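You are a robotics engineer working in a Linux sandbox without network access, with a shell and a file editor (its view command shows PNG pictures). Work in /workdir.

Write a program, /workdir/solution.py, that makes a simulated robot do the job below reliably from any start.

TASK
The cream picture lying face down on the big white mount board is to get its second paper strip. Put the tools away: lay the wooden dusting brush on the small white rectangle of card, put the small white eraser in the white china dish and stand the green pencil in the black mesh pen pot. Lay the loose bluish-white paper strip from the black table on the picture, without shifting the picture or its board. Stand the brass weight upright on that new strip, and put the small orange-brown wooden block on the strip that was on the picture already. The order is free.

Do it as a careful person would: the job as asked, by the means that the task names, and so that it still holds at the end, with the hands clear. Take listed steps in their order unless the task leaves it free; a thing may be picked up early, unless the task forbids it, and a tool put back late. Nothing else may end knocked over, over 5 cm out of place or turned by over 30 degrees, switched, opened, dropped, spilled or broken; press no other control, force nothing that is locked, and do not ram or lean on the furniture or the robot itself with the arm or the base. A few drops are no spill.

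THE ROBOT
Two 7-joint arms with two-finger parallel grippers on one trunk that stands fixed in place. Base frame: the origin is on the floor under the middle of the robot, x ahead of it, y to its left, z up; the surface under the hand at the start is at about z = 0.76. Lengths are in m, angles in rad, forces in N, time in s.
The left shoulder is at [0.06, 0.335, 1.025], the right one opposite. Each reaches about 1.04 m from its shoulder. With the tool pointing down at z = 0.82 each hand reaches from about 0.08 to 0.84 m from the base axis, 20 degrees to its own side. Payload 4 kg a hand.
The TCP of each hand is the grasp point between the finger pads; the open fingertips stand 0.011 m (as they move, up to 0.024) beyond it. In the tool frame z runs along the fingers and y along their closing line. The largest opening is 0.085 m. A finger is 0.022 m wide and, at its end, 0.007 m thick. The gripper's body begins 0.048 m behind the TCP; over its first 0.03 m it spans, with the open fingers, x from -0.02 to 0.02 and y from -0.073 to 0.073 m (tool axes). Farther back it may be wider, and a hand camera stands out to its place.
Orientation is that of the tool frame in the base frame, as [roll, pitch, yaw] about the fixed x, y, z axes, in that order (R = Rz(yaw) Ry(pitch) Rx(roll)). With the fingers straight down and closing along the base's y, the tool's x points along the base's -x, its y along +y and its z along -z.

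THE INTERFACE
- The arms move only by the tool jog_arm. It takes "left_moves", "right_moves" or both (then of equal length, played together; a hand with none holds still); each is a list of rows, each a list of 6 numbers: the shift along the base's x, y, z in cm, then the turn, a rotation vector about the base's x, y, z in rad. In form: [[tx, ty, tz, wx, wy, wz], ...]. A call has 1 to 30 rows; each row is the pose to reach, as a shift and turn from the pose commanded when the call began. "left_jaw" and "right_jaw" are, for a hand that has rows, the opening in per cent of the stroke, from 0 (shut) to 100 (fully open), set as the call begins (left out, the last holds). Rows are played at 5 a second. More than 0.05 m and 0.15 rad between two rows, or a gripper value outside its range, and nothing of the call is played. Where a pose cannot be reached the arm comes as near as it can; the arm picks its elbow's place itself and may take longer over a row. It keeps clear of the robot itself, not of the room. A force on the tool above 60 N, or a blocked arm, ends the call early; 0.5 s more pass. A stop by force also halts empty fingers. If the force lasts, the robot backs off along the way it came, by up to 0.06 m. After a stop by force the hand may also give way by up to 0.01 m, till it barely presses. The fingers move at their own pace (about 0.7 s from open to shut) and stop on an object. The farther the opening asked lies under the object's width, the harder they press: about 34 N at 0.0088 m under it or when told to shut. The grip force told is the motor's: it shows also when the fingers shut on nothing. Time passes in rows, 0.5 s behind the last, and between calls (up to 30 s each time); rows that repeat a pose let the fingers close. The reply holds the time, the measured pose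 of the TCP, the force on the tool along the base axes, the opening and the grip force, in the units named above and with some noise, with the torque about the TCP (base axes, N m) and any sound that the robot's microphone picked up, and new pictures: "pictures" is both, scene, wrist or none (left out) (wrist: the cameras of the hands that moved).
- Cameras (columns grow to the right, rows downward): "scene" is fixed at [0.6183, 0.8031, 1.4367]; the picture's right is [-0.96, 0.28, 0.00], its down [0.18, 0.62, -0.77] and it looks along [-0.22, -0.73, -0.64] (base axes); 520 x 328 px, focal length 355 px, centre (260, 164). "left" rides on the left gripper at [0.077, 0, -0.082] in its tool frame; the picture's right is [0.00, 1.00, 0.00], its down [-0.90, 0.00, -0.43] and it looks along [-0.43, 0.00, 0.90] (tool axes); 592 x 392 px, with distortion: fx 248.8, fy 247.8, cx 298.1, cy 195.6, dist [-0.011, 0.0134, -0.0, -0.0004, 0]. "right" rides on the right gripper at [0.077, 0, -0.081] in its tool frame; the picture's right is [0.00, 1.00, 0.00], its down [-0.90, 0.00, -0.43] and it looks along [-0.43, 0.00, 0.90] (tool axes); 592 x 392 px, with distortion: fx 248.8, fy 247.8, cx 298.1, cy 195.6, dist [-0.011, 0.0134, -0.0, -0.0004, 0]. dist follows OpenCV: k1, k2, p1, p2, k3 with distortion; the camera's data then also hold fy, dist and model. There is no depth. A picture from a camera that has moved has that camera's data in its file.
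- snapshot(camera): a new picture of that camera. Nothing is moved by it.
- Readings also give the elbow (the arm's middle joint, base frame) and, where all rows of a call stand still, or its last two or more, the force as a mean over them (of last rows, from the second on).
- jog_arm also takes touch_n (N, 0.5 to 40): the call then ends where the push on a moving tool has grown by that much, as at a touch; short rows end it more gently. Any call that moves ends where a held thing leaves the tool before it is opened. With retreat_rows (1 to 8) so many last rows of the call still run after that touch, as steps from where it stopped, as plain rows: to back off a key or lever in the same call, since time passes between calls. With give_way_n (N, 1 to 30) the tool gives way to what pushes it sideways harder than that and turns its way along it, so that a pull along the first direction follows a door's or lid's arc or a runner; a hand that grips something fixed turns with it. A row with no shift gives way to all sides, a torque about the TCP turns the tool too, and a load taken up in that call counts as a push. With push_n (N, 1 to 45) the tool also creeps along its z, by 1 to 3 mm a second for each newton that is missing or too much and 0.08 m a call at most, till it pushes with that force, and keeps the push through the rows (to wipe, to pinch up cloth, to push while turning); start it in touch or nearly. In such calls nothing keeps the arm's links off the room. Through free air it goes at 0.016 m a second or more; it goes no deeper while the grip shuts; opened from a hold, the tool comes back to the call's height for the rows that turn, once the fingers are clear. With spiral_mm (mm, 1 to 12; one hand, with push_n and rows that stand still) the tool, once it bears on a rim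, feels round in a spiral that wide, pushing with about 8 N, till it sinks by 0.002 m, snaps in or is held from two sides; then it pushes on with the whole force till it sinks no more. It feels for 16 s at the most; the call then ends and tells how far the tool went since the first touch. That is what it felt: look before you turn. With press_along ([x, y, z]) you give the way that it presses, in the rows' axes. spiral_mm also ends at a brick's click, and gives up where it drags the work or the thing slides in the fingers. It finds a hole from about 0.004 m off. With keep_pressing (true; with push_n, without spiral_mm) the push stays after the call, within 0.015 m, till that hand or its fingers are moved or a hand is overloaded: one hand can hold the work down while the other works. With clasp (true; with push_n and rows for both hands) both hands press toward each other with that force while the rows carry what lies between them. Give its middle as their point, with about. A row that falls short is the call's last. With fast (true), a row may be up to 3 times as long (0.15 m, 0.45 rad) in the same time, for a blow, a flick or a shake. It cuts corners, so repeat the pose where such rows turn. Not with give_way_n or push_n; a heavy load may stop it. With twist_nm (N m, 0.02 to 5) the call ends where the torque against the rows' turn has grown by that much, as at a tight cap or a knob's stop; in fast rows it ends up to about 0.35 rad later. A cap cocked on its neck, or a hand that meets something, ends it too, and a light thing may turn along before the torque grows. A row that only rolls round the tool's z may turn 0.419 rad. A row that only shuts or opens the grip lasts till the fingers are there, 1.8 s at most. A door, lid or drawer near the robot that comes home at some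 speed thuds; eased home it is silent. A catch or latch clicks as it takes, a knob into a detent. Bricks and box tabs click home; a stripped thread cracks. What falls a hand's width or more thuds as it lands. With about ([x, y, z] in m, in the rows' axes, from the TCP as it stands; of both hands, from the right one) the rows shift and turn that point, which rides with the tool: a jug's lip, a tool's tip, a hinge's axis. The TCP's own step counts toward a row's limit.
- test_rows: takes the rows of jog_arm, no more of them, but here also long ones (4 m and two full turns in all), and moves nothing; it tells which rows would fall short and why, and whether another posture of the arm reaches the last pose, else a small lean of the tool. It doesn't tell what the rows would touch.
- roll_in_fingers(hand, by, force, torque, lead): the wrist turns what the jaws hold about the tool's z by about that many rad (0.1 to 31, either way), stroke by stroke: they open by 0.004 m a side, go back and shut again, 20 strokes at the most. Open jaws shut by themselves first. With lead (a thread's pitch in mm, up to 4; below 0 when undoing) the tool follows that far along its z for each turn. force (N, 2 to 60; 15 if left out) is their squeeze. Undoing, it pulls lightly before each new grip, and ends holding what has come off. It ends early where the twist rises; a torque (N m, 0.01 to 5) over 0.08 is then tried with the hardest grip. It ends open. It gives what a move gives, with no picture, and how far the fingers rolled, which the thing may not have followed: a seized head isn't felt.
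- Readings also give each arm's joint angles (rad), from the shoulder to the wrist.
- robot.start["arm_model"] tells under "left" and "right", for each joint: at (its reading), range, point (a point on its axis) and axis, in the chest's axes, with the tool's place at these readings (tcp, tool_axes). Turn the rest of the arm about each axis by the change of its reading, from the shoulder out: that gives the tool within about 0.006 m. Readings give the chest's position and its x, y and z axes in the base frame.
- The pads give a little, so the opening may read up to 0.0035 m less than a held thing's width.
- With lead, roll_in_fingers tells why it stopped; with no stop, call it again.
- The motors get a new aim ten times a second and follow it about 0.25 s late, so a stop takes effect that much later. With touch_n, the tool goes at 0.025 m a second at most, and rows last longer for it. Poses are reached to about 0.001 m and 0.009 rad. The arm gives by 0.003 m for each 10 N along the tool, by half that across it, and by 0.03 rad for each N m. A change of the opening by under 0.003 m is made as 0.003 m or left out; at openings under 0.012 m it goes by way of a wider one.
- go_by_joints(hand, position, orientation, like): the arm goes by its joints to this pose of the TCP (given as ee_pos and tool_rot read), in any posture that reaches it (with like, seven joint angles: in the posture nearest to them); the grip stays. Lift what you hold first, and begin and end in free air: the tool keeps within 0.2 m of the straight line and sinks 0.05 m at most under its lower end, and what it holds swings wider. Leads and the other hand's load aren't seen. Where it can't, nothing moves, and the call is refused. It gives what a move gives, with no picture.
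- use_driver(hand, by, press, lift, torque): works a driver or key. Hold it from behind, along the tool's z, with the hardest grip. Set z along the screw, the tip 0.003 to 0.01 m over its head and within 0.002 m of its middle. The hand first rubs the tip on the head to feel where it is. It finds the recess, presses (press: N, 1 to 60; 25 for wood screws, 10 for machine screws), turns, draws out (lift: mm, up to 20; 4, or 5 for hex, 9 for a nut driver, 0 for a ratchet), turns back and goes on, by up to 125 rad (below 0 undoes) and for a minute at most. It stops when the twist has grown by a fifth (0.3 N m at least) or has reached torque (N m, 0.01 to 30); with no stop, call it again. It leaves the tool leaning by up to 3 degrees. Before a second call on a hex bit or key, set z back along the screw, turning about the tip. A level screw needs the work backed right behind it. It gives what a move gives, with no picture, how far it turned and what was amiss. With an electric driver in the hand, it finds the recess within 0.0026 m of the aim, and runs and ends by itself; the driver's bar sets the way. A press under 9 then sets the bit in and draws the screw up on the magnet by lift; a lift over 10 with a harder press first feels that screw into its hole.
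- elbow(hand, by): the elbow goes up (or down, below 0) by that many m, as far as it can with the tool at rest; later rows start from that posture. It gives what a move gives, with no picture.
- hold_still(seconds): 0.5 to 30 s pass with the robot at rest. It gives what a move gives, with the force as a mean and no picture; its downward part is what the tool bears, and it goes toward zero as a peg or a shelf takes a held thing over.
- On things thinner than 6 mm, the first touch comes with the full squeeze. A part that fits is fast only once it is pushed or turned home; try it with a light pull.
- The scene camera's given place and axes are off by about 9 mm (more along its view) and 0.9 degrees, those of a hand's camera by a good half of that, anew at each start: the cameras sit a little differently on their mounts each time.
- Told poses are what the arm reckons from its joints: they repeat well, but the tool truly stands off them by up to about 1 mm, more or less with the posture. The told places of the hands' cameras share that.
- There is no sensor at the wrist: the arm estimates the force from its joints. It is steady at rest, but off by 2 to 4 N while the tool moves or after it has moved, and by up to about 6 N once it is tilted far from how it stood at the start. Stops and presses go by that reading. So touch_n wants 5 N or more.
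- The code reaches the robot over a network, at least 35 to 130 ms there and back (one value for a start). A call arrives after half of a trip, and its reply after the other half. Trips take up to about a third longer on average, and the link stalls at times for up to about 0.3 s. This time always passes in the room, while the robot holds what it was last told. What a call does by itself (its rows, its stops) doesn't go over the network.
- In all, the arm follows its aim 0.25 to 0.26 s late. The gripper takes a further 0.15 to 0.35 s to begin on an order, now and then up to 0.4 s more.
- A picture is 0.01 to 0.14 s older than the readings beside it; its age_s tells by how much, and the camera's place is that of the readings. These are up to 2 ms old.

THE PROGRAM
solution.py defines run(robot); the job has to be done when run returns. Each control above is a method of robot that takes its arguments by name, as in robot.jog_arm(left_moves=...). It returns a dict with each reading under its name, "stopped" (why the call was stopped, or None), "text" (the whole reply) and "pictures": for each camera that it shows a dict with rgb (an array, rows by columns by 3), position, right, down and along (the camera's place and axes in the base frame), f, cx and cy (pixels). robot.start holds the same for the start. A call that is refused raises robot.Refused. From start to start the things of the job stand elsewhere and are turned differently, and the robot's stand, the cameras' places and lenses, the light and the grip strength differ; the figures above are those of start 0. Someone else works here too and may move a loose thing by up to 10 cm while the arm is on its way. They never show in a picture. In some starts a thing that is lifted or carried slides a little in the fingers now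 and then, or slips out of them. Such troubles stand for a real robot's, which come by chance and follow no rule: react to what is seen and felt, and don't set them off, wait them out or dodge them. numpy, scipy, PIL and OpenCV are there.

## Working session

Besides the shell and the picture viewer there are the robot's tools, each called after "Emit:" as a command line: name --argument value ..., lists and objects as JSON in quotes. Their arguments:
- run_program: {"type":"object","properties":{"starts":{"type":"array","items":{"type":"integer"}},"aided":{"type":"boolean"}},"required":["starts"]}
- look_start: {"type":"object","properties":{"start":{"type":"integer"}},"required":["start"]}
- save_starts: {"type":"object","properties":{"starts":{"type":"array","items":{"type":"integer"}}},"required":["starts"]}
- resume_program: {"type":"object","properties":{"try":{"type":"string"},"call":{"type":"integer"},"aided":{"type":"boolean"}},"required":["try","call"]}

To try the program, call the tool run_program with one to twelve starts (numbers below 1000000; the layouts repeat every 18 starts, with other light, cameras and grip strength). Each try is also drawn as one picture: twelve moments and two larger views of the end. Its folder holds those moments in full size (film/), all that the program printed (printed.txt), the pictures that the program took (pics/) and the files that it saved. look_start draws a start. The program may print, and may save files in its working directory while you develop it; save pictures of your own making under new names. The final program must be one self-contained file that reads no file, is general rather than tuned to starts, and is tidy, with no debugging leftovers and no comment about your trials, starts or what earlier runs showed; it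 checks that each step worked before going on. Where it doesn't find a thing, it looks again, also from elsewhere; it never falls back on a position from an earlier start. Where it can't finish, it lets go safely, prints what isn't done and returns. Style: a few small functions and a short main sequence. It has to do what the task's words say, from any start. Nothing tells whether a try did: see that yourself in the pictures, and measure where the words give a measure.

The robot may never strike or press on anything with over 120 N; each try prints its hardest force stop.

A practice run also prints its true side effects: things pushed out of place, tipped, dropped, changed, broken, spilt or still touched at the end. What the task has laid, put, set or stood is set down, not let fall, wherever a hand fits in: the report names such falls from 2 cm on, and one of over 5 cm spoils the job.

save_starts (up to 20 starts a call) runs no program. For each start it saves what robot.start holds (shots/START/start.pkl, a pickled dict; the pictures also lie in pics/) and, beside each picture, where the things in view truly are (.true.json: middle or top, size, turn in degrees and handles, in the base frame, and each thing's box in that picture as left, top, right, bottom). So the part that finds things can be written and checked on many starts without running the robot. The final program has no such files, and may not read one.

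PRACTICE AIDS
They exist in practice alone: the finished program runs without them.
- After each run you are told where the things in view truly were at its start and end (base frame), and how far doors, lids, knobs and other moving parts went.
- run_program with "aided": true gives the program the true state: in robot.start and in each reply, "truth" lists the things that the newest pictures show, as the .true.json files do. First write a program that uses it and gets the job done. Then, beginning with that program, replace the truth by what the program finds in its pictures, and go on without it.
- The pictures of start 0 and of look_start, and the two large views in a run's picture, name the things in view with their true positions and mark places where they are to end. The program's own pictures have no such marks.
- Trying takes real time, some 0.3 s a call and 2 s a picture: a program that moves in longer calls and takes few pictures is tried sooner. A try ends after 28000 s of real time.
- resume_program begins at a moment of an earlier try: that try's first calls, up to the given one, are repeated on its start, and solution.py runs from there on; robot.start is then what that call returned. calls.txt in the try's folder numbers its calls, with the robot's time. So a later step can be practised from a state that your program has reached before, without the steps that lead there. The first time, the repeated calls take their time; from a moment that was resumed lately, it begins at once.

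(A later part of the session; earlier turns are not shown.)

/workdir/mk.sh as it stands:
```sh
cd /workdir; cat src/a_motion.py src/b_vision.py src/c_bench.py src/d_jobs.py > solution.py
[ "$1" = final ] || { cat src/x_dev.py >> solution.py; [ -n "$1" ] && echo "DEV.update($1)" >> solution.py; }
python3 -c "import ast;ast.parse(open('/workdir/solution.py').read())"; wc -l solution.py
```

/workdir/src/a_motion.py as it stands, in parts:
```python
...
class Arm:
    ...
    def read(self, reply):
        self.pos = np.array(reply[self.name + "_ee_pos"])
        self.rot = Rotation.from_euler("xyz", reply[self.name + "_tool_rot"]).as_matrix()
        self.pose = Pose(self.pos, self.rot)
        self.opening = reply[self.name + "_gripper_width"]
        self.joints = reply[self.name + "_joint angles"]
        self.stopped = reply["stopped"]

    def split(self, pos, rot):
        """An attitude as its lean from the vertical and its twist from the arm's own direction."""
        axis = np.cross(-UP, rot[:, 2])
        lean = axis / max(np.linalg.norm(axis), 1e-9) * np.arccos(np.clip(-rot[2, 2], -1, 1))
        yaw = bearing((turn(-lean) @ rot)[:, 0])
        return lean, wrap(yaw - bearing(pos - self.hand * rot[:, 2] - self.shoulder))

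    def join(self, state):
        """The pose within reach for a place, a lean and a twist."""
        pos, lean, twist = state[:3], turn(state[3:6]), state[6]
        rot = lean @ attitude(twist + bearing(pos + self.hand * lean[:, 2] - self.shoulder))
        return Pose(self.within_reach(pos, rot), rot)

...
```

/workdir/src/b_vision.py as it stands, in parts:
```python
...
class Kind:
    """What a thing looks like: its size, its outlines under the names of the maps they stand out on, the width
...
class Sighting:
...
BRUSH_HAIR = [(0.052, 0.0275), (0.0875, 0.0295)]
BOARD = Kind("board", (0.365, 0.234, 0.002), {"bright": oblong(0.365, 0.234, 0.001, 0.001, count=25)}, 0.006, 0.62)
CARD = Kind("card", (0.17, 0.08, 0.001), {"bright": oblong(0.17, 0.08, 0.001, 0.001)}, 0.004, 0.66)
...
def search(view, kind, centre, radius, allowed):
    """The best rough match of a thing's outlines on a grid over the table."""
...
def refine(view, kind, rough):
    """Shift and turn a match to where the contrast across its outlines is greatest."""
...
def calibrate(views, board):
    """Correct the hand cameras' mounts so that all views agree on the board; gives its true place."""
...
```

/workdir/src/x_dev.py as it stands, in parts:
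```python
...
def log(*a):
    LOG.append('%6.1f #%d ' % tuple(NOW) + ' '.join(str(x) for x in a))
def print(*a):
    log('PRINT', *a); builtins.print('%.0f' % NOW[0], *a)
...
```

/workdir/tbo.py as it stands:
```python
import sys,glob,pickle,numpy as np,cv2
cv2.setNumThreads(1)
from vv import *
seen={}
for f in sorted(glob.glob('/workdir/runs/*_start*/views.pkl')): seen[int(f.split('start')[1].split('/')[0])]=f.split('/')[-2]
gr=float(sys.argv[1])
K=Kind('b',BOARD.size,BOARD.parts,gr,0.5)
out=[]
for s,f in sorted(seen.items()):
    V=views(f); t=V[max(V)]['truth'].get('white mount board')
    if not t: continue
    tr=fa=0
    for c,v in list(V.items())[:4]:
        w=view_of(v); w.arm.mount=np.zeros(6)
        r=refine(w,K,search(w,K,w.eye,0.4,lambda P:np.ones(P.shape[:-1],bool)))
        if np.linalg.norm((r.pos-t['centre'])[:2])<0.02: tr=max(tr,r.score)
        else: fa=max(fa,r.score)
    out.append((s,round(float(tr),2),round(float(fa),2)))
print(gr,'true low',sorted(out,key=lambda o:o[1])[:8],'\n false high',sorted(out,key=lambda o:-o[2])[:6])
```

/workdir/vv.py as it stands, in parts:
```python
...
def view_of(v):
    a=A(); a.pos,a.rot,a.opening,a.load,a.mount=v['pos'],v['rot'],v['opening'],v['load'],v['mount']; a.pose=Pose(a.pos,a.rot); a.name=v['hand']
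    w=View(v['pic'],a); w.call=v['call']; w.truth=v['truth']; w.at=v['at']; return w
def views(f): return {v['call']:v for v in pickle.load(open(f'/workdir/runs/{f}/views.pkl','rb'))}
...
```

```bash
cd /workdir && sed -i "s#runs/\*_start\*/views.pkl')): seen#runs/*_start*/views.pkl'))[0:]:\n  if int(f.split('/')[-2][:3])>=9: seen#" tbo.py && (OMP_NUM_THREADS=1 python3 tbo.py 0.006 > v/o1.txt &  OMP_NUM_THREADS=1 python3 tbo.py 0.008 > v/o2.txt; wait); cat v/o1.txt v/o2.txt
```

```text
0.006 true low [(12, 0.38, 0.45), (49, 0.45, 0.42), (20, 0.47, 0.38), (43, 0.48, 0.36), (2, 0.5, 0.37), (7, 0.51, 0.44), (13, 0.52, 0.44), (4, 0.54, 0.39)] 
 false high [(12, 0.38, 0.45), (7, 0.51, 0.44), (10, 0.67, 0.44), (13, 0.52, 0.44), (18, 0.67, 0.44), (40, 0.55, 0.44)]
0.008 true low [(49, 0.43, 0.42), (12, 0.44, 0.44), (13, 0.51, 0.44), (20, 0.51, 0.4), (2, 0.53, 0.36), (7, 0.53, 0.35), (43, 0.53, 0.35), (38, 0.55, 0.36)] 
 false high [(10, 0.67, 0.44), (12, 0.44, 0.44), (13, 0.51, 0.44), (45, 0.6, 0.44), (53, 0.74, 0.44), (0, 0.65, 0.43)]
```

```bash
cd /workdir && python3 - <<'E'
from vv import *
V=views('026_start46')
for gr in (0.006,0.008,0.01):
  K=Kind('b',BOARD.size,BOARD.parts,gr,0.5); o=[]
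  for c,v in V.items():
    w=view_of(v); r=refine(w,K,search(w,K,w.eye,0.4,lambda P:np.ones(P.shape[:-1],bool)))
    o.append('%d:%.2f%s'%(c,r.score,'*' if np.linalg.norm(r.pos[:2]-[.376,.368])<.02 else ''))
  print(gr,*o)
W=[view_of(V[c]) for c in (3,8,18,22,24,28)]
for w in W[2:]: w.arm=W[1].arm
b=calibrate(W,Sighting(np.array([.372,.372,.76]),np.radians(92))); print(b,(W[1].arm.mount*1e3).round(1))
print([round(float(refine(w,BOARD,b).score),2) for w in W])
E
OMP_NUM_THREADS=1 python3 tbo.py 0.01
```

```text
0.006 3:0.43 5:0.38 8:0.58* 10:0.27 13:0.43 15:0.39 18:0.59* 20:0.25 22:0.61* 24:0.02 26:0.20 28:0.51* 30:0.34 32:0.15 35:0.02 37:0.11 39:0.43 41:0.25 43:0.41 45:0.41
0.008 3:0.43 5:0.38 8:0.61* 10:0.28 13:0.42 15:0.39 18:0.62* 20:0.26 22:0.66* 24:0.01 26:0.21 28:0.54* 30:0.33 32:0.15 35:0.03 37:0.14 39:0.42 41:0.26 43:0.40 45:0.40
0.01 3:0.42 5:0.38 8:0.62* 10:0.29 13:0.42 15:0.38 18:0.62* 20:0.27 22:0.68* 24:0.01 26:0.23 28:0.55* 30:0.10 32:0.15 35:0.03 37:0.16 39:0.40 41:0.24 43:0.39 45:0.40
Sighting(pos=array([0.37636709, 0.36829426, 0.76      ]), yaw=np.float64(1.6126622378747968), score=1.0, seen=1.0) [ 2.1 -2.9  4.6 -6.9 -8.3  6.7]
[0.21, 0.65, 0.65, 0.74, 0.17, 0.58]
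0.01 true low [(49, 0.4, 0.4), (12, 0.47, 0.42), (13, 0.51, 0.43), (20, 0.53, 0.38), (2, 0.54, 0.36), (7, 0.54, 0.34), (43, 0.54, 0.34), (38, 0.55, 0.34)] 
 false high [(10, 0.67, 0.44), (45, 0.6, 0.44), (13, 0.51, 0.43), (18, 0.67, 0.43), (0, 0.64, 0.42), (12, 0.47, 0.42)]
```

```bash
cd /workdir && sed -i 's/oblong(0.365, 0.234, 0.001, 0.001, count=25)}, 0.006, 0.62)/oblong(0.365, 0.234, 0.001, 0.001, count=25)}, 0.008, 0.52)/' src/b_vision.py && grep -n '^BOARD' src/b_vision.py && bash mk.sh && cat > tsum.py <<'E'
# per run: survey scores, failed looks, prints, end shift
import sys,re
for f in sys.argv[1:]:
    L=open(f+'/log.txt').read().split('\n'); sc={}; miss=[]; plan=False
    for l in L:
        plan|='PLAN' in l
        m=re.search(r'spot (.*) True score ([\d.]+)',l)
        if m and not plan: sc[m[1]]=m[2]
        m=re.search(r'#(\d+) +(spot|locate) (.*?) (False|None)',l)
        if m: miss.append(m[3].replace(' ','_')[:9]+'#'+m[1])
    print(f.split('/')[-1],' '.join('%s%s'%(k[:3],v[1:]) for k,v in sc.items()),'|',L[-2].split('END')[-1],'| miss',len(miss),*miss[:10])
E
```

```text
191:BOARD = Kind("board", (0.365, 0.234, 0.002), {"bright": oblong(0.365, 0.234, 0.001, 0.001, count=25)}, 0.008, 0.52)
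1136 solution.py
```

Emit:
run_program --starts '[46,48,51,52,54,55,56,57,58,59]' --aided true

```text
start 46: the program ran to its end; ended at 307 s after 148 calls; force stops 0; side effects: none; picture: runs/027_start46/film.png
truly, at the start (base frame, m): flat dusting brush middle [0.308, 0.42, 0.765], turned 0.0 degrees; mount board offcut middle [0.784, 0.44, 0.761], turned -21.0 degrees; eraser middle [0.358, 0.32, 0.767], turned -100.0 degrees; white china dish middle [0.445, -0.148, 0.781], turned 74.0 degrees; green pencil middle [0.601, 0.539, 0.764], turned 173.0 degrees; pen pot middle [0.73, 0.243, 0.809], turned 100.0 degrees; paper strip middle [0.33, -0.03, 0.76], its own corners [[0.302, 0.118, 0.76], [0.312, -0.179, 0.76], [0.358, -0.178, 0.761], [0.348, 0.119, 0.761]], 100% lying open; watercolour picture middle [0.375, 0.371, 0.761], its own corners [[0.287, 0.509, 0.762], [0.298, 0.226, 0.762], [0.462, 0.232, 0.762], [0.451, 0.515, 0.762]], 100% lying open; brass paper weight middle [0.416, 0.041, 0.782], turned -161.0 degrees; pine offcut middle [0.565, 0.315, 0.767], turned 80.0 degrees; picture's paper strip middle [0.432, 0.381, 0.762], its own corners [[0.403, 0.528, 0.763], [0.415, 0.231, 0.763], [0.461, 0.233, 0.762], [0.449, 0.53, 0.762]], 100% lying open; white mount board middle [0.376, 0.368, 0.761], turned -88.0 degrees; near turn button middle [0.541, -0.133, 0.792], turned to 0.0 degrees (shut 0.0, open 90.0); left turn button middle [0.653, 0.069, 0.792], turned to 0.0 degrees (shut 0.0, open 90.0); aluminium ruler middle [0.572, 0.633, 0.764], turned -88.0 degrees; third length of tape middle [0.414, 0.692, 0.775], its own corners [[0.399, 0.701, 0.761], [0.43, 0.69, 0.761], [0.431, 0.691, 0.79], [0.4, 0.7, 0.79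]], 18% lying open
truly, at the end (base frame, m): flat dusting brush middle [0.784, 0.44, 0.766], turned -111.0 degrees; mount board offcut middle [0.784, 0.44, 0.761], turned -21.0 degrees; eraser middle [0.446, -0.147, 0.771], turned 135.0 degrees; white china dish middle [0.445, -0.148, 0.781], turned 74.0 degrees; green pencil middle [0.743, 0.237, 0.833], turned 166.0 degrees; pen pot middle [0.73, 0.243, 0.809], turned 100.0 degrees; paper strip middle [0.361, 0.368, 0.761], its own corners [[0.33, 0.515, 0.762], [0.346, 0.218, 0.763], [0.392, 0.221, 0.763], [0.377, 0.517, 0.763]], 100% lying open; watercolour picture middle [0.375, 0.371, 0.761], its own corners [[0.287, 0.509, 0.762], [0.298, 0.226, 0.762], [0.462, 0.232, 0.762], [0.451, 0.515, 0.762]], 100% lying open; brass paper weight middle [0.363, 0.368, 0.783], turned -113.0 degrees; pine offcut middle [0.431, 0.38, 0.768], turned -88.0 degrees; picture's paper strip middle [0.432, 0.381, 0.762], its own corners [[0.403, 0.528, 0.763], [0.415, 0.231, 0.763], [0.461, 0.233, 0.762], [0.449, 0.53, 0.762]], 100% lying open; bone folder middle [0.325, -0.55, 0.763], turned 78.0 degrees; second length of tape middle [0.442, 0.704, 0.775], its own corners [[0.431, 0.69, 0.761], [0.445, 0.723, 0.761], [0.445, 0.719, 0.79], [0.432, 0.691, 0.79]], 19% lying open; opened tape roll middle [0.421, 0.714, 0.775], turned -90.0 degrees; aluminium ruler middle [0.572, 0.633, 0.764], turned -88.0 degrees; brown backing board middle [0.6, -0.555, 0.761], turned 1.0 degrees
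truly, parts that move: near turn button turns from 0 (shut) to 90 (open) degrees: 0 at the start, 0 to 0 on the way, 0 at the end; left turn button turns from 0 (shut) to 90 (open) degrees: 0 at the start, 0 to 0 on the way, 0 at the end; right turn button turns from 0 (shut) to 90 (open) degrees: 0 at the start, 0 to 0 on the way, 0 at the end; far turn button turns from 0 (shut) to 90 (open) degrees: 0 at the start, 0 to 0 on the way, 0 at the end
307 All done.

start 48: the program ran to its end; ended at 298 s after 148 calls; force stops 0; side effects: none; picture: runs/027_start48/film.png
truly, at the start (base frame, m): flat dusting brush middle [0.308, 0.32, 0.765], turned 0.0 degrees; mount board offcut middle [0.655, 0.326, 0.761], turned 99.0 degrees; eraser middle [0.345, 0.238, 0.767], turned -109.0 degrees; white china dish middle [0.443, -0.252, 0.781], turned 3.0 degrees; green pencil middle [0.688, 0.452, 0.764], turned -159.0 degrees; pen pot middle [0.78, 0.081, 0.809], turned 88.0 degrees; paper strip middle [0.33, -0.13, 0.76], its own corners [[0.302, 0.018, 0.76], [0.312, -0.279, 0.76], [0.358, -0.278, 0.761], [0.348, 0.019, 0.761]], 100% lying open; watercolour picture middle [0.375, 0.27, 0.761], its own corners [[0.287, 0.409, 0.762], [0.298, 0.126, 0.762], [0.462, 0.132, 0.762], [0.451, 0.415, 0.762]], 100% lying open; brass paper weight middle [0.412, 0.046, 0.782], turned -167.0 degrees; pine offcut middle [0.616, 0.186, 0.767], turned 87.0 degrees; picture's paper strip middle [0.432, 0.28, 0.762], its own corners [[0.403, 0.428, 0.763], [0.415, 0.131, 0.763], [0.462, 0.133, 0.762], [0.449, 0.43, 0.762]], 100% lying open; white mount board middle [0.376, 0.268, 0.761], turned -88.0 degrees; third length of tape middle [0.414, 0.592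, 0.775], its own corners [[0.4, 0.601, 0.761], [0.43, 0.59, 0.761], [0.431, 0.591, 0.79], [0.4, 0.6, 0.79]], 18% lying open; near turn button middle [0.541, -0.233, 0.792], turned to 0.0 degrees (shut 0.0, open 90.0); second length of tape middle [0.442, 0.604, 0.775], its own corners [[0.431, 0.59, 0.761], [0.445, 0.623, 0.761], [0.446, 0.619, 0.79], [0.432, 0.591, 0.79]], 19% lying open; opened tape roll middle [0.421, 0.614, 0.775], turned -90.0 degrees
truly, at the end (base frame, m): flat dusting brush middle [0.655, 0.326, 0.766], turned 9.0 degrees; mount board offcut middle [0.655, 0.326, 0.761], turned 99.0 degrees; eraser middle [0.44, -0.251, 0.771], turned 180.0 degrees; white china dish middle [0.443, -0.252, 0.781], turned 3.0 degrees; green pencil middle [0.78, 0.065, 0.836], turned -92.0 degrees; pen pot middle [0.78, 0.081, 0.809], turned 88.0 degrees; paper strip middle [0.36, 0.272, 0.761], its own corners [[0.329, 0.419, 0.762], [0.344, 0.122, 0.763], [0.391, 0.125, 0.763], [0.375, 0.421, 0.763]], 100% lying open; watercolour picture middle [0.375, 0.27, 0.761], its own corners [[0.287, 0.408, 0.762], [0.299, 0.126, 0.762], [0.462, 0.132, 0.762], [0.451, 0.415, 0.762]], 100% lying open; brass paper weight middle [0.362, 0.274, 0.783], turned -119.0 degrees; pine offcut middle [0.431, 0.282, 0.768], turned 93.0 degrees; picture's paper strip middle [0.432, 0.28, 0.762], its own corners [[0.402, 0.428, 0.763], [0.415, 0.131, 0.763], [0.462, 0.133, 0.762], [0.449, 0.43, 0.762]], 100% lying open; opened tape roll middle [0.421, 0.614, 0.775], turned -90.0 degrees; second length of tape middle [0.442, 0.604, 0.775], its own corners [[0.431, 0.59, 0.761], [0.445, 0.623, 0.761], [0.446, 0.619, 0.79], [0.432, 0.591, 0.79]], 19% lying open; bone folder middle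 [0.325, -0.65, 0.763], turned 78.0 degrees; aluminium ruler middle [0.572, 0.533, 0.764], turned -88.0 degrees; brown backing board middle [0.6, -0.655, 0.761], turned 1.0 degrees
truly, parts that move: near turn button turns from 0 (shut) to 90 (open) degrees: 0 at the start, 0 to 0 on the way, 0 at the end; right turn button turns from 0 (shut) to 90 (open) degrees: 0 at the start, 0 to 0 on the way, 0 at the end; left turn button turns from 0 (shut) to 90 (open) degrees: 0 at the start, 0 to 0 on the way, 0 at the end; far turn button turns from 0 (shut) to 90 (open) degrees: 0 at the start, 0 to 0 on the way, 0 at the end
298 All done.

start 51: the program ran to its end; ended at 315 s after 165 calls; force stops 0; side effects: none; picture: runs/027_start51/film.png
truly, at the start (base frame, m): flat dusting brush middle [0.358, 0.32, 0.765], turned 0.0 degrees; mount board offcut middle [0.816, 0.329, 0.761], turned -74.0 degrees; eraser middle [0.425, 0.256, 0.767], turned 179.0 degrees; white china dish middle [0.48, -0.198, 0.781], turned 172.0 degrees; green pencil middle [0.728, 0.45, 0.764], turned 5.0 degrees; pen pot middle [0.835, 0.094, 0.809], turned 150.0 degrees; paper strip middle [0.38, -0.13, 0.76], its own corners [[0.352, 0.018, 0.76], [0.362, -0.279, 0.76], [0.408, -0.278, 0.761], [0.398, 0.019, 0.761]], 100% lying open; watercolour picture middle [0.425, 0.27, 0.761], its own corners [[0.337, 0.409, 0.762], [0.348, 0.126, 0.762], [0.512, 0.132, 0.762], [0.501, 0.415, 0.762]], 100% lying open; brass paper weight middle [0.586, 0.063, 0.782], turned 124.0 degrees; pine offcut middle [0.745, 0.176, 0.767], turned 75.0 degrees; picture's paper strip middle [0.482, 0.28, 0.762], its own corners [[0.453, 0.428, 0.763], [0.465, 0.131, 0.763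], [0.512, 0.133, 0.762], [0.499, 0.43, 0.762]], 100% lying open; white mount board middle [0.426, 0.268, 0.761], turned -88.0 degrees; third length of tape middle [0.464, 0.592, 0.775], its own corners [[0.45, 0.601, 0.761], [0.48, 0.59, 0.761], [0.481, 0.591, 0.79], [0.45, 0.6, 0.79]], 18% lying open; aluminium ruler middle [0.622, 0.533, 0.764], turned -88.0 degrees; second length of tape middle [0.492, 0.604, 0.775], its own corners [[0.481, 0.59, 0.761], [0.495, 0.623, 0.761], [0.496, 0.619, 0.79], [0.482, 0.591, 0.79]], 19% lying open; opened tape roll middle [0.471, 0.614, 0.775], turned -90.0 degrees
truly, at the end (base frame, m): flat dusting brush middle [0.816, 0.329, 0.766], turned 16.0 degrees; mount board offcut middle [0.816, 0.329, 0.761], turned -74.0 degrees; eraser middle [0.479, -0.197, 0.771], turned 135.0 degrees; white china dish middle [0.48, -0.198, 0.781], turned 172.0 degrees; green pencil middle [0.84, 0.081, 0.833], turned 107.0 degrees; pen pot middle [0.835, 0.094, 0.809], turned 150.0 degrees; paper strip middle [0.402, 0.266, 0.763], its own corners [[0.379, 0.412, 0.762], [0.379, 0.118, 0.763], [0.426, 0.118, 0.763], [0.425, 0.412, 0.762]], 100% lying open; watercolour picture middle [0.425, 0.27, 0.761], its own corners [[0.337, 0.409, 0.762], [0.348, 0.126, 0.762], [0.512, 0.132, 0.762], [0.501, 0.415, 0.762]], 100% lying open; brass paper weight middle [0.404, 0.264, 0.783], turned 148.0 degrees; pine offcut middle [0.481, 0.281, 0.768], turned 92.0 degrees; picture's paper strip middle [0.482, 0.28, 0.762], its own corners [[0.453, 0.428, 0.763], [0.465, 0.131, 0.763], [0.512, 0.133, 0.762], [0.499, 0.43, 0.762]], 100% lying open; opened tape roll middle [0.471, 0.614, 0.775], turned -90.0 degrees; second length of tape middle [0.492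, 0.604, 0.775], its own corners [[0.481, 0.59, 0.761], [0.495, 0.623, 0.761], [0.496, 0.619, 0.79], [0.482, 0.591, 0.79]], 19% lying open; bone folder middle [0.375, -0.65, 0.763], turned 78.0 degrees; aluminium ruler middle [0.622, 0.533, 0.764], turned -88.0 degrees; brown backing board middle [0.65, -0.655, 0.761], turned 1.0 degrees
truly, parts that move: near turn button turns from 0 (shut) to 90 (open) degrees: 0 at the start, 0 to 0 on the way, 0 at the end; left turn button turns from 0 (shut) to 90 (open) degrees: 0 at the start, 0 to 0 on the way, 0 at the end; right turn button turns from 0 (shut) to 90 (open) degrees: 0 at the start, 0 to 0 on the way, 0 at the end; far turn button turns from 0 (shut) to 90 (open) degrees: 0 at the start, 0 to 0 on the way, 0 at the end
212 Trying again to stand the weight on the second strip: the weight did not get to the second strip.
315 All done.

start 52: the program ran to its end; ended at 295 s after 148 calls; force stops 0; side effects: none; picture: runs/027_start52/film.png
truly, at the start (base frame, m): flat dusting brush middle [0.408, 0.27, 0.765], turned 0.0 degrees; mount board offcut middle [0.892, 0.322, 0.761], turned 52.0 degrees; eraser middle [0.432, 0.107, 0.767], turned -3.0 degrees; white china dish middle [0.478, -0.421, 0.781], turned 134.0 degrees; green pencil middle [0.806, 0.2, 0.764], turned -166.0 degrees; pen pot middle [0.841, 0.081, 0.809], turned 53.0 degrees; paper strip middle [0.43, -0.18, 0.76], its own corners [[0.402, -0.032, 0.76], [0.412, -0.329, 0.76], [0.458, -0.328, 0.761], [0.448, -0.031, 0.761]], 100% lying open; watercolour picture middle [0.475, 0.221, 0.761], its own corners [[0.387, 0.359, 0.762], [0.398, 0.076, 0.763], [0.562, 0.082, 0.762], [0.551, 0.365, 0.762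]], 100% lying open; brass paper weight middle [0.737, 0.113, 0.782], turned -69.0 degrees; pine offcut middle [0.674, 0.311, 0.767], turned -129.0 degrees; picture's paper strip middle [0.532, 0.231, 0.762], its own corners [[0.503, 0.378, 0.763], [0.515, 0.081, 0.763], [0.561, 0.083, 0.762], [0.549, 0.38, 0.762]], 100% lying open; white mount board middle [0.476, 0.218, 0.761], turned -88.0 degrees
truly, at the end (base frame, m): flat dusting brush middle [0.893, 0.322, 0.766], turned -36.0 degrees; mount board offcut middle [0.892, 0.322, 0.761], turned 52.0 degrees; eraser middle [0.48, -0.421, 0.771], turned -15.0 degrees; white china dish middle [0.478, -0.421, 0.781], turned 134.0 degrees; green pencil middle [0.848, 0.066, 0.836], turned -75.0 degrees; pen pot middle [0.841, 0.081, 0.809], turned 53.0 degrees; paper strip middle [0.454, 0.215, 0.762], its own corners [[0.429, 0.362, 0.762], [0.433, 0.066, 0.763], [0.479, 0.067, 0.763], [0.475, 0.363, 0.762]], 100% lying open; watercolour picture middle [0.475, 0.22, 0.761], its own corners [[0.387, 0.358, 0.762], [0.398, 0.075, 0.762], [0.562, 0.082, 0.762], [0.551, 0.364, 0.762]], 100% lying open; brass paper weight middle [0.454, 0.216, 0.783], turned 156.0 degrees; pine offcut middle [0.532, 0.231, 0.768], turned 93.0 degrees; picture's paper strip middle [0.532, 0.23, 0.762], its own corners [[0.503, 0.377, 0.763], [0.515, 0.081, 0.763], [0.561, 0.083, 0.762], [0.549, 0.379, 0.762]], 100% lying open; opened tape roll middle [0.521, 0.564, 0.775], turned -90.0 degrees; second length of tape middle [0.542, 0.554, 0.775], its own corners [[0.531, 0.54, 0.761], [0.545, 0.573, 0.761], [0.545, 0.569, 0.79], [0.532, 0.541, 0.79]], 19% lying open; bone folder middle [0.425, -0.7, 0.763], turned 78.0 degrees; aluminium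 ruler middle [0.672, 0.483, 0.764], turned -88.0 degrees; brown backing board middle [0.7, -0.705, 0.761], turned 1.0 degrees
truly, parts that move: near turn button turns from 0 (shut) to 90 (open) degrees: 0 at the start, 0 to 0 on the way, 0 at the end; left turn button turns from 0 (shut) to 90 (open) degrees: 0 at the start, 0 to 0 on the way, 0 at the end; far turn button turns from 0 (shut) to 90 (open) degrees: 0 at the start, 0 to 0 on the way, 0 at the end
295 All done.

start 54: the program ran to its end; ended at 427 s after 208 calls; force stops 0; side effects: none; picture: runs/027_start54/film.png
truly, at the start (base frame, m): flat dusting brush middle [0.308, 0.27, 0.765], turned 0.0 degrees; mount board offcut middle [0.755, 0.253, 0.761], turned 163.0 degrees; eraser middle [0.357, 0.175, 0.767], turned -4.0 degrees; white china dish middle [0.441, -0.295, 0.781], turned -168.0 degrees; green pencil middle [0.613, 0.406, 0.764], turned -11.0 degrees; pen pot middle [0.686, 0.048, 0.809], turned 148.0 degrees; paper strip middle [0.33, -0.18, 0.76], its own corners [[0.302, -0.032, 0.76], [0.312, -0.329, 0.76], [0.358, -0.328, 0.761], [0.348, -0.031, 0.761]], 100% lying open; watercolour picture middle [0.375, 0.221, 0.761], its own corners [[0.287, 0.359, 0.762], [0.298, 0.076, 0.762], [0.462, 0.082, 0.762], [0.451, 0.365, 0.762]], 100% lying open; brass paper weight middle [0.583, 0.036, 0.782], turned -160.0 degrees; pine offcut middle [0.645, -0.033, 0.767], turned 0.0 degrees; picture's paper strip middle [0.432, 0.231, 0.762], its own corners [[0.403, 0.378, 0.763], [0.415, 0.081, 0.763], [0.461, 0.083, 0.762], [0.449, 0.38, 0.762]], 100% lying open; near turn button middle [0.541, -0.283, 0.792], turned to 0.0 degrees (shut 0.0, open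 90.0); white mount board middle [0.376, 0.218, 0.761], turned -88.0 degrees; left turn button middle [0.653, -0.081, 0.792], turned to 0.0 degrees (shut 0.0, open 90.0); third length of tape middle [0.414, 0.542, 0.775], its own corners [[0.399, 0.551, 0.761], [0.43, 0.54, 0.761], [0.431, 0.541, 0.79], [0.4, 0.55, 0.79]], 18% lying open; filler sheet middle [0.665, -0.271, 0.785], its own corners [[0.57, -0.116, 0.785], [0.57, -0.426, 0.785], [0.76, -0.426, 0.785], [0.76, -0.116, 0.785]], 100% lying open
truly, at the end (base frame, m): flat dusting brush middle [0.755, 0.251, 0.766], turned 73.0 degrees; mount board offcut middle [0.755, 0.253, 0.761], turned 163.0 degrees; eraser middle [0.447, -0.294, 0.771], turned 0.0 degrees; white china dish middle [0.441, -0.295, 0.781], turned -168.0 degrees; green pencil middle [0.691, 0.033, 0.836], turned -65.0 degrees; pen pot middle [0.686, 0.048, 0.809], turned 149.0 degrees; paper strip middle [0.359, 0.228, 0.762], its own corners [[0.331, 0.374, 0.762], [0.34, 0.079, 0.762], [0.387, 0.08, 0.763], [0.378, 0.376, 0.762]], 100% lying open; watercolour picture middle [0.375, 0.22, 0.761], its own corners [[0.287, 0.358, 0.762], [0.299, 0.076, 0.762], [0.463, 0.082, 0.762], [0.451, 0.365, 0.762]], 100% lying open; brass paper weight middle [0.361, 0.23, 0.783], turned 24.0 degrees; pine offcut middle [0.432, 0.23, 0.768], turned -88.0 degrees; picture's paper strip middle [0.432, 0.231, 0.762], its own corners [[0.402, 0.378, 0.763], [0.415, 0.081, 0.763], [0.462, 0.083, 0.762], [0.449, 0.38, 0.762]], 100% lying open; opened tape roll middle [0.421, 0.564, 0.775], turned -90.0 degrees; second length of tape middle [0.442, 0.554, 0.775], its own corners [[0.431, 0.54, 0.761], [0.445, 0.573, 0.761], [0.445, 0.569, 0.79], [0.432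, 0.541, 0.79]], 19% lying open; bone folder middle [0.325, -0.7, 0.763], turned 78.0 degrees; aluminium ruler middle [0.572, 0.483, 0.764], turned -88.0 degrees; brown backing board middle [0.6, -0.705, 0.761], turned 1.0 degrees
truly, parts that move: near turn button turns from 0 (shut) to 90 (open) degrees: 0 at the start, 0 to 0 on the way, 0 at the end; left turn button turns from 0 (shut) to 90 (open) degrees: 0 at the start, 0 to 0 on the way, 0 at the end; right turn button turns from 0 (shut) to 90 (open) degrees: 0 at the start, 0 to 0 on the way, 0 at the end; far turn button turns from 0 (shut) to 90 (open) degrees: 0 at the start, 0 to 0 on the way, 0 at the end
427 All done.

start 55: the program ran to its end; ended at 297 s after 150 calls; force stops 0; side effects: none; picture: runs/027_start55/film.png
truly, at the start (base frame, m): flat dusting brush middle [0.358, 0.32, 0.765], turned 0.0 degrees; mount board offcut middle [0.716, 0.282, 0.761], turned -5.0 degrees; eraser middle [0.397, 0.191, 0.767], turned -162.0 degrees; white china dish middle [0.495, -0.179, 0.781], turned -16.0 degrees; green pencil middle [0.573, 0.353, 0.764], turned -80.0 degrees; pen pot middle [0.775, 0.096, 0.809], turned 51.0 degrees; paper strip middle [0.38, -0.13, 0.76], its own corners [[0.352, 0.018, 0.76], [0.362, -0.279, 0.76], [0.408, -0.278, 0.761], [0.398, 0.019, 0.761]], 100% lying open; watercolour picture middle [0.425, 0.27, 0.761], its own corners [[0.337, 0.409, 0.762], [0.348, 0.126, 0.762], [0.512, 0.132, 0.762], [0.501, 0.415, 0.762]], 100% lying open; brass paper weight middle [0.473, -0.016, 0.782], turned 175.0 degrees; pine offcut middle [0.639, 0.03, 0.767], turned -127.0 degrees; picture's paper strip middle [0.482, 0.28, 0.762], its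 own corners [[0.453, 0.428, 0.763], [0.465, 0.131, 0.763], [0.512, 0.133, 0.762], [0.499, 0.43, 0.762]], 100% lying open; white mount board middle [0.426, 0.268, 0.761], turned -88.0 degrees; third length of tape middle [0.464, 0.592, 0.775], its own corners [[0.45, 0.601, 0.761], [0.48, 0.59, 0.761], [0.481, 0.591, 0.79], [0.45, 0.6, 0.79]], 18% lying open; aluminium ruler middle [0.622, 0.533, 0.764], turned -88.0 degrees; second length of tape middle [0.492, 0.604, 0.775], its own corners [[0.481, 0.59, 0.761], [0.495, 0.623, 0.761], [0.496, 0.619, 0.79], [0.482, 0.591, 0.79]], 19% lying open
truly, at the end (base frame, m): flat dusting brush middle [0.716, 0.281, 0.766], turned -95.0 degrees; mount board offcut middle [0.716, 0.282, 0.761], turned -5.0 degrees; eraser middle [0.494, -0.18, 0.771], turned -180.0 degrees; white china dish middle [0.495, -0.179, 0.781], turned -16.0 degrees; green pencil middle [0.786, 0.088, 0.833], turned 142.0 degrees; pen pot middle [0.775, 0.096, 0.809], turned 51.0 degrees; paper strip middle [0.405, 0.267, 0.763], its own corners [[0.381, 0.413, 0.762], [0.383, 0.119, 0.763], [0.429, 0.119, 0.763], [0.427, 0.413, 0.762]], 100% lying open; watercolour picture middle [0.425, 0.27, 0.761], its own corners [[0.337, 0.409, 0.762], [0.348, 0.126, 0.762], [0.512, 0.132, 0.762], [0.501, 0.415, 0.762]], 100% lying open; brass paper weight middle [0.405, 0.266, 0.783], turned -138.0 degrees; pine offcut middle [0.482, 0.282, 0.768], turned -88.0 degrees; picture's paper strip middle [0.482, 0.28, 0.762], its own corners [[0.453, 0.428, 0.763], [0.465, 0.131, 0.763], [0.511, 0.133, 0.762], [0.499, 0.43, 0.762]], 100% lying open; opened tape roll middle [0.471, 0.614, 0.775], turned -90.0 degrees; second length of tape middle [0.492, 0.604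, 0.775], its own corners [[0.481, 0.59, 0.761], [0.495, 0.623, 0.761], [0.496, 0.619, 0.79], [0.482, 0.591, 0.79]], 19% lying open; bone folder middle [0.375, -0.65, 0.763], turned 78.0 degrees; aluminium ruler middle [0.622, 0.533, 0.764], turned -88.0 degrees; brown backing board middle [0.65, -0.655, 0.761], turned 1.0 degrees
truly, parts that move: near turn button turns from 0 (shut) to 90 (open) degrees: 0 at the start, 0 to 0 on the way, 0 at the end; left turn button turns from 0 (shut) to 90 (open) degrees: 0 at the start, 0 to 0 on the way, 0 at the end; far turn button turns from 0 (shut) to 90 (open) degrees: 0 at the start, 0 to 0 on the way, 0 at the end
297 All done.

start 56: the program ran to its end; ended at 300 s after 147 calls; force stops 0; side effects: none; picture: runs/027_start56/film.png
truly, at the start (base frame, m): flat dusting brush middle [0.358, 0.37, 0.765], turned 0.0 degrees; mount board offcut middle [0.739, 0.444, 0.761], turned 45.0 degrees; eraser middle [0.373, 0.242, 0.767], turned 78.0 degrees; white china dish middle [0.505, -0.14, 0.781], turned -90.0 degrees; green pencil middle [0.621, 0.26, 0.764], turned 71.0 degrees; pen pot middle [0.788, 0.201, 0.809], turned -114.0 degrees; paper strip middle [0.38, -0.08, 0.76], its own corners [[0.352, 0.068, 0.76], [0.362, -0.229, 0.76], [0.408, -0.228, 0.761], [0.398, 0.069, 0.761]], 100% lying open; watercolour picture middle [0.425, 0.32, 0.761], its own corners [[0.337, 0.459, 0.762], [0.348, 0.176, 0.763], [0.512, 0.182, 0.762], [0.501, 0.465, 0.762]], 100% lying open; brass paper weight middle [0.586, 0.082, 0.782], turned -68.0 degrees; pine offcut middle [0.752, 0.306, 0.767], turned 36.0 degrees; picture's paper strip middle [0.482, 0.33, 0.762], its own corners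 [[0.453, 0.478, 0.763], [0.465, 0.181, 0.763], [0.512, 0.183, 0.762], [0.499, 0.48, 0.762]], 100% lying open; near turn button middle [0.591, -0.183, 0.792], turned to 0.0 degrees (shut 0.0, open 90.0); white mount board middle [0.426, 0.318, 0.761], turned -88.0 degrees; left turn button middle [0.703, 0.019, 0.792], turned to 0.0 degrees (shut 0.0, open 90.0)
truly, at the end (base frame, m): flat dusting brush middle [0.741, 0.443, 0.766], turned -45.0 degrees; mount board offcut middle [0.739, 0.444, 0.761], turned 45.0 degrees; eraser middle [0.504, -0.138, 0.771], turned 150.0 degrees; white china dish middle [0.505, -0.14, 0.781], turned -90.0 degrees; green pencil middle [0.804, 0.195, 0.836], turned -31.0 degrees; pen pot middle [0.788, 0.201, 0.809], turned -114.0 degrees; paper strip middle [0.412, 0.317, 0.762], its own corners [[0.382, 0.464, 0.762], [0.396, 0.168, 0.763], [0.442, 0.17, 0.763], [0.428, 0.466, 0.762]], 100% lying open; watercolour picture middle [0.425, 0.321, 0.761], its own corners [[0.338, 0.459, 0.762], [0.348, 0.176, 0.762], [0.512, 0.182, 0.762], [0.501, 0.465, 0.762]], 100% lying open; brass paper weight middle [0.413, 0.317, 0.783], turned -6.0 degrees; pine offcut middle [0.482, 0.334, 0.768], turned 92.0 degrees; picture's paper strip middle [0.482, 0.33, 0.762], its own corners [[0.453, 0.478, 0.763], [0.465, 0.181, 0.763], [0.511, 0.183, 0.762], [0.499, 0.48, 0.762]], 100% lying open; bone folder middle [0.375, -0.6, 0.763], turned 78.0 degrees; opened tape roll middle [0.471, 0.664, 0.775], turned -90.0 degrees; second length of tape middle [0.492, 0.654, 0.775], its own corners [[0.481, 0.64, 0.761], [0.495, 0.673, 0.761], [0.496, 0.669, 0.79], [0.482, 0.641, 0.79]], 19% lying open; aluminium ruler middle [0.622, 0.583, 0.764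], turned -88.0 degrees; brown backing board middle [0.65, -0.605, 0.761], turned 1.0 degrees
truly, parts that move: near turn button turns from 0 (shut) to 90 (open) degrees: 0 at the start, 0 to 0 on the way, 0 at the end; left turn button turns from 0 (shut) to 90 (open) degrees: 0 at the start, 0 to 0 on the way, 0 at the end; far turn button turns from 0 (shut) to 90 (open) degrees: 0 at the start, 0 to 0 on the way, 0 at the end
300 All done.

start 57: the program ran to its end; ended at 302 s after 148 calls; force stops 0; side effects: none; picture: runs/027_start57/film.png
truly, at the start (base frame, m): flat dusting brush middle [0.408, 0.27, 0.765], turned 0.0 degrees; mount board offcut middle [0.771, 0.345, 0.761], turned 5.0 degrees; eraser middle [0.431, 0.185, 0.767], turned 133.0 degrees; white china dish middle [0.53, -0.291, 0.781], turned -1.0 degrees; green pencil middle [0.739, 0.112, 0.764], turned 86.0 degrees; pen pot middle [0.857, 0.113, 0.809], turned 160.0 degrees; paper strip middle [0.43, -0.18, 0.76], its own corners [[0.402, -0.032, 0.76], [0.412, -0.329, 0.76], [0.458, -0.328, 0.761], [0.448, -0.031, 0.761]], 100% lying open; watercolour picture middle [0.475, 0.22, 0.761], its own corners [[0.387, 0.359, 0.762], [0.398, 0.076, 0.762], [0.562, 0.082, 0.762], [0.551, 0.365, 0.762]], 100% lying open; brass paper weight middle [0.535, -0.02, 0.782], turned -54.0 degrees; pine offcut middle [0.667, 0.217, 0.767], turned -117.0 degrees; picture's paper strip middle [0.532, 0.23, 0.762], its own corners [[0.503, 0.378, 0.763], [0.515, 0.081, 0.763], [0.561, 0.083, 0.762], [0.549, 0.38, 0.762]], 100% lying open; white mount board middle [0.476, 0.218, 0.761], turned -88.0 degrees; near turn button middle [0.64, -0.283, 0.792], turned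 to 0.0 degrees (shut 0.0, open 90.0)
truly, at the end (base frame, m): flat dusting brush middle [0.772, 0.344, 0.766], turned -85.0 degrees; mount board offcut middle [0.771, 0.345, 0.761], turned 5.0 degrees; eraser middle [0.535, -0.289, 0.771], turned 0.0 degrees; white china dish middle [0.53, -0.291, 0.781], turned -1.0 degrees; green pencil middle [0.868, 0.101, 0.835], turned -48.0 degrees; pen pot middle [0.857, 0.113, 0.809], turned 160.0 degrees; paper strip middle [0.459, 0.218, 0.762], its own corners [[0.429, 0.364, 0.762], [0.443, 0.068, 0.763], [0.489, 0.07, 0.763], [0.475, 0.366, 0.762]], 100% lying open; watercolour picture middle [0.474, 0.22, 0.761], its own corners [[0.387, 0.358, 0.762], [0.398, 0.075, 0.762], [0.562, 0.082, 0.762], [0.551, 0.365, 0.762]], 100% lying open; brass paper weight middle [0.46, 0.217, 0.783], turned -6.0 degrees; pine offcut middle [0.531, 0.231, 0.768], turned 92.0 degrees; picture's paper strip middle [0.532, 0.23, 0.762], its own corners [[0.502, 0.378, 0.763], [0.515, 0.081, 0.763], [0.562, 0.083, 0.762], [0.548, 0.38, 0.762]], 100% lying open; opened tape roll middle [0.521, 0.564, 0.775], turned -90.0 degrees; bone folder middle [0.425, -0.7, 0.763], turned 78.0 degrees; second length of tape middle [0.542, 0.554, 0.775], its own corners [[0.531, 0.54, 0.761], [0.545, 0.573, 0.761], [0.546, 0.569, 0.79], [0.532, 0.541, 0.79]], 19% lying open; aluminium ruler middle [0.672, 0.483, 0.764], turned -88.0 degrees; brown backing board middle [0.7, -0.705, 0.761], turned 1.0 degrees
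truly, parts that move: near turn button turns from 0 (shut) to 90 (open) degrees: 0 at the start, 0 to 0 on the way, 0 at the end; left turn button turns from 0 (shut) to 90 (open) degrees: 0 at the start, 0 to 0 on the way, 0 at the end; far turn button turns from 0 (shut) to 90 (open) degrees: 0 at the start, 0 to 0 on the way, 0 at the end
302 All done.

start 58: the program ran to its end; ended at 328 s after 161 calls; force stops 0; side effects: none; picture: runs/027_start58/film.png
truly, at the start (base frame, m): flat dusting brush middle [0.308, 0.27, 0.765], turned 0.0 degrees; mount board offcut middle [0.775, 0.299, 0.761], turned 149.0 degrees; eraser middle [0.328, 0.205, 0.767], turned 57.0 degrees; white china dish middle [0.4, -0.419, 0.781], turned 97.0 degrees; green pencil middle [0.572, 0.24, 0.764], turned 108.0 degrees; pen pot middle [0.711, 0.067, 0.809], turned -81.0 degrees; paper strip middle [0.33, -0.18, 0.76], its own corners [[0.302, -0.032, 0.76], [0.312, -0.329, 0.76], [0.358, -0.328, 0.761], [0.348, -0.031, 0.761]], 100% lying open; watercolour picture middle [0.375, 0.22, 0.761], its own corners [[0.287, 0.359, 0.762], [0.298, 0.076, 0.762], [0.462, 0.082, 0.762], [0.451, 0.365, 0.762]], 100% lying open; brass paper weight middle [0.432, -0.129, 0.782], turned 2.0 degrees; pine offcut middle [0.594, -0.012, 0.767], turned -87.0 degrees; picture's paper strip middle [0.432, 0.23, 0.762], its own corners [[0.403, 0.378, 0.763], [0.415, 0.081, 0.763], [0.462, 0.083, 0.762], [0.449, 0.38, 0.762]], 100% lying open; white mount board middle [0.376, 0.218, 0.761], turned -88.0 degrees; aluminium ruler middle [0.572, 0.483, 0.764], turned -88.0 degrees; third length of tape middle [0.414, 0.542, 0.775], its own corners [[0.4, 0.551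, 0.761], [0.43, 0.54, 0.761], [0.431, 0.541, 0.79], [0.4, 0.55, 0.79]], 18% lying open; second length of tape middle [0.442, 0.554, 0.775], its own corners [[0.431, 0.54, 0.761], [0.445, 0.573, 0.761], [0.446, 0.569, 0.79], [0.432, 0.541, 0.79]], 19% lying open; opened tape roll middle [0.421, 0.564, 0.775], turned -90.0 degrees
truly, at the end (base frame, m): flat dusting brush middle [0.776, 0.3, 0.766], turned -121.0 degrees; mount board offcut middle [0.775, 0.299, 0.761], turned 149.0 degrees; eraser middle [0.402, -0.419, 0.771], turned -15.0 degrees; white china dish middle [0.4, -0.419, 0.781], turned 97.0 degrees; green pencil middle [0.705, 0.052, 0.836], turned -107.0 degrees; pen pot middle [0.711, 0.067, 0.809], turned -81.0 degrees; paper strip middle [0.359, 0.219, 0.762], its own corners [[0.329, 0.365, 0.762], [0.344, 0.069, 0.763], [0.39, 0.072, 0.763], [0.375, 0.367, 0.762]], 100% lying open; watercolour picture middle [0.375, 0.22, 0.761], its own corners [[0.287, 0.359, 0.762], [0.298, 0.076, 0.762], [0.462, 0.082, 0.762], [0.451, 0.365, 0.762]], 100% lying open; brass paper weight middle [0.36, 0.218, 0.783], turned 50.0 degrees; pine offcut middle [0.432, 0.229, 0.768], turned -87.0 degrees; picture's paper strip middle [0.432, 0.23, 0.762], its own corners [[0.403, 0.378, 0.763], [0.415, 0.081, 0.763], [0.462, 0.083, 0.762], [0.449, 0.38, 0.762]], 100% lying open; opened tape roll middle [0.421, 0.564, 0.775], turned -90.0 degrees; second length of tape middle [0.442, 0.554, 0.775], its own corners [[0.431, 0.54, 0.761], [0.445, 0.573, 0.761], [0.446, 0.569, 0.79], [0.432, 0.541, 0.79]], 19% lying open; bone folder middle [0.325, -0.7, 0.763], turned 78.0 degrees; aluminium ruler middle [0.572, 0.483, 0.764], turned -88.0 degrees; brown backing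 board middle [0.6, -0.705, 0.761], turned 1.0 degrees
truly, parts that move: near turn button turns from 0 (shut) to 90 (open) degrees: 0 at the start, 0 to 0 on the way, 0 at the end; right turn button turns from 0 (shut) to 90 (open) degrees: 0 at the start, 0 to 0 on the way, 0 at the end; left turn button turns from 0 (shut) to 90 (open) degrees: 0 at the start, 0 to 0 on the way, 0 at the end; far turn button turns from 0 (shut) to 90 (open) degrees: 0 at the start, 0 to 0 on the way, 0 at the end
206 Trying again to stand the weight on the second strip: the weight is not where it was.
328 All done.

start 59: the program ran to its end; ended at 293 s after 147 calls; force stops 0; side effects: none; picture: runs/027_start59/film.png
truly, at the start (base frame, m): flat dusting brush middle [0.358, 0.32, 0.765], turned 0.0 degrees; mount board offcut middle [0.835, 0.363, 0.761], turned 174.0 degrees; eraser middle [0.382, 0.189, 0.767], turned 80.0 degrees; white china dish middle [0.491, -0.23, 0.781], turned 79.0 degrees; green pencil middle [0.646, 0.337, 0.764], turned 71.0 degrees; pen pot middle [0.755, 0.217, 0.809], turned -142.0 degrees; paper strip middle [0.38, -0.13, 0.76], its own corners [[0.352, 0.018, 0.76], [0.362, -0.279, 0.76], [0.408, -0.278, 0.761], [0.398, 0.019, 0.761]], 100% lying open; watercolour picture middle [0.425, 0.271, 0.761], its own corners [[0.337, 0.409, 0.762], [0.348, 0.126, 0.762], [0.512, 0.132, 0.762], [0.501, 0.415, 0.762]], 100% lying open; brass paper weight middle [0.536, -0.082, 0.782], turned -98.0 degrees; pine offcut middle [0.627, 0.11, 0.767], turned -2.0 degrees; picture's paper strip middle [0.482, 0.281, 0.762], its own corners [[0.453, 0.428, 0.763], [0.465, 0.131, 0.763], [0.511, 0.133, 0.762], [0.499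, 0.43, 0.762]], 100% lying open; white mount board middle [0.426, 0.268, 0.761], turned -88.0 degrees; near turn button middle [0.591, -0.233, 0.792], turned to 0.0 degrees (shut 0.0, open 90.0); left turn button middle [0.703, -0.031, 0.792], turned to 0.0 degrees (shut 0.0, open 90.0)
truly, at the end (base frame, m): flat dusting brush middle [0.837, 0.364, 0.766], turned 83.0 degrees; mount board offcut middle [0.835, 0.363, 0.761], turned 174.0 degrees; eraser middle [0.497, -0.227, 0.771], turned 15.0 degrees; white china dish middle [0.491, -0.23, 0.781], turned 80.0 degrees; green pencil middle [0.77, 0.21, 0.836], turned -14.0 degrees; pen pot middle [0.755, 0.217, 0.809], turned -142.0 degrees; paper strip middle [0.4, 0.27, 0.763], its own corners [[0.385, 0.415, 0.762], [0.369, 0.124, 0.762], [0.415, 0.121, 0.763], [0.432, 0.412, 0.762]], 100% lying open; watercolour picture middle [0.425, 0.271, 0.761], its own corners [[0.337, 0.409, 0.762], [0.348, 0.126, 0.762], [0.512, 0.132, 0.762], [0.501, 0.415, 0.762]], 100% lying open; brass paper weight middle [0.4, 0.269, 0.783], turned -101.0 degrees; pine offcut middle [0.481, 0.279, 0.768], turned -87.0 degrees; picture's paper strip middle [0.482, 0.281, 0.762], its own corners [[0.453, 0.428, 0.763], [0.465, 0.131, 0.763], [0.511, 0.133, 0.762], [0.499, 0.43, 0.762]], 100% lying open; opened tape roll middle [0.471, 0.614, 0.775], turned -90.0 degrees; first length of tape middle [0.477, 0.634, 0.776], its own corners [[0.495, 0.623, 0.761], [0.456, 0.634, 0.764], [0.455, 0.634, 0.79], [0.495, 0.62, 0.79]], 18% lying open; second length of tape middle [0.492, 0.604, 0.775], its own corners [[0.481, 0.59, 0.761], [0.495, 0.623, 0.761], [0.495, 0.619, 0.79], [0.482, 0.591, 0.79]], 19% lying open; bone folder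 middle [0.375, -0.65, 0.763], turned 78.0 degrees; aluminium ruler middle [0.622, 0.533, 0.764], turned -88.0 degrees
truly, parts that move: near turn button turns from 0 (shut) to 90 (open) degrees: 0 at the start, 0 to 0 on the way, 0 at the end; left turn button turns from 0 (shut) to 90 (open) degrees: 0 at the start, 0 to 0 on the way, 0 at the end
293 All done.
```

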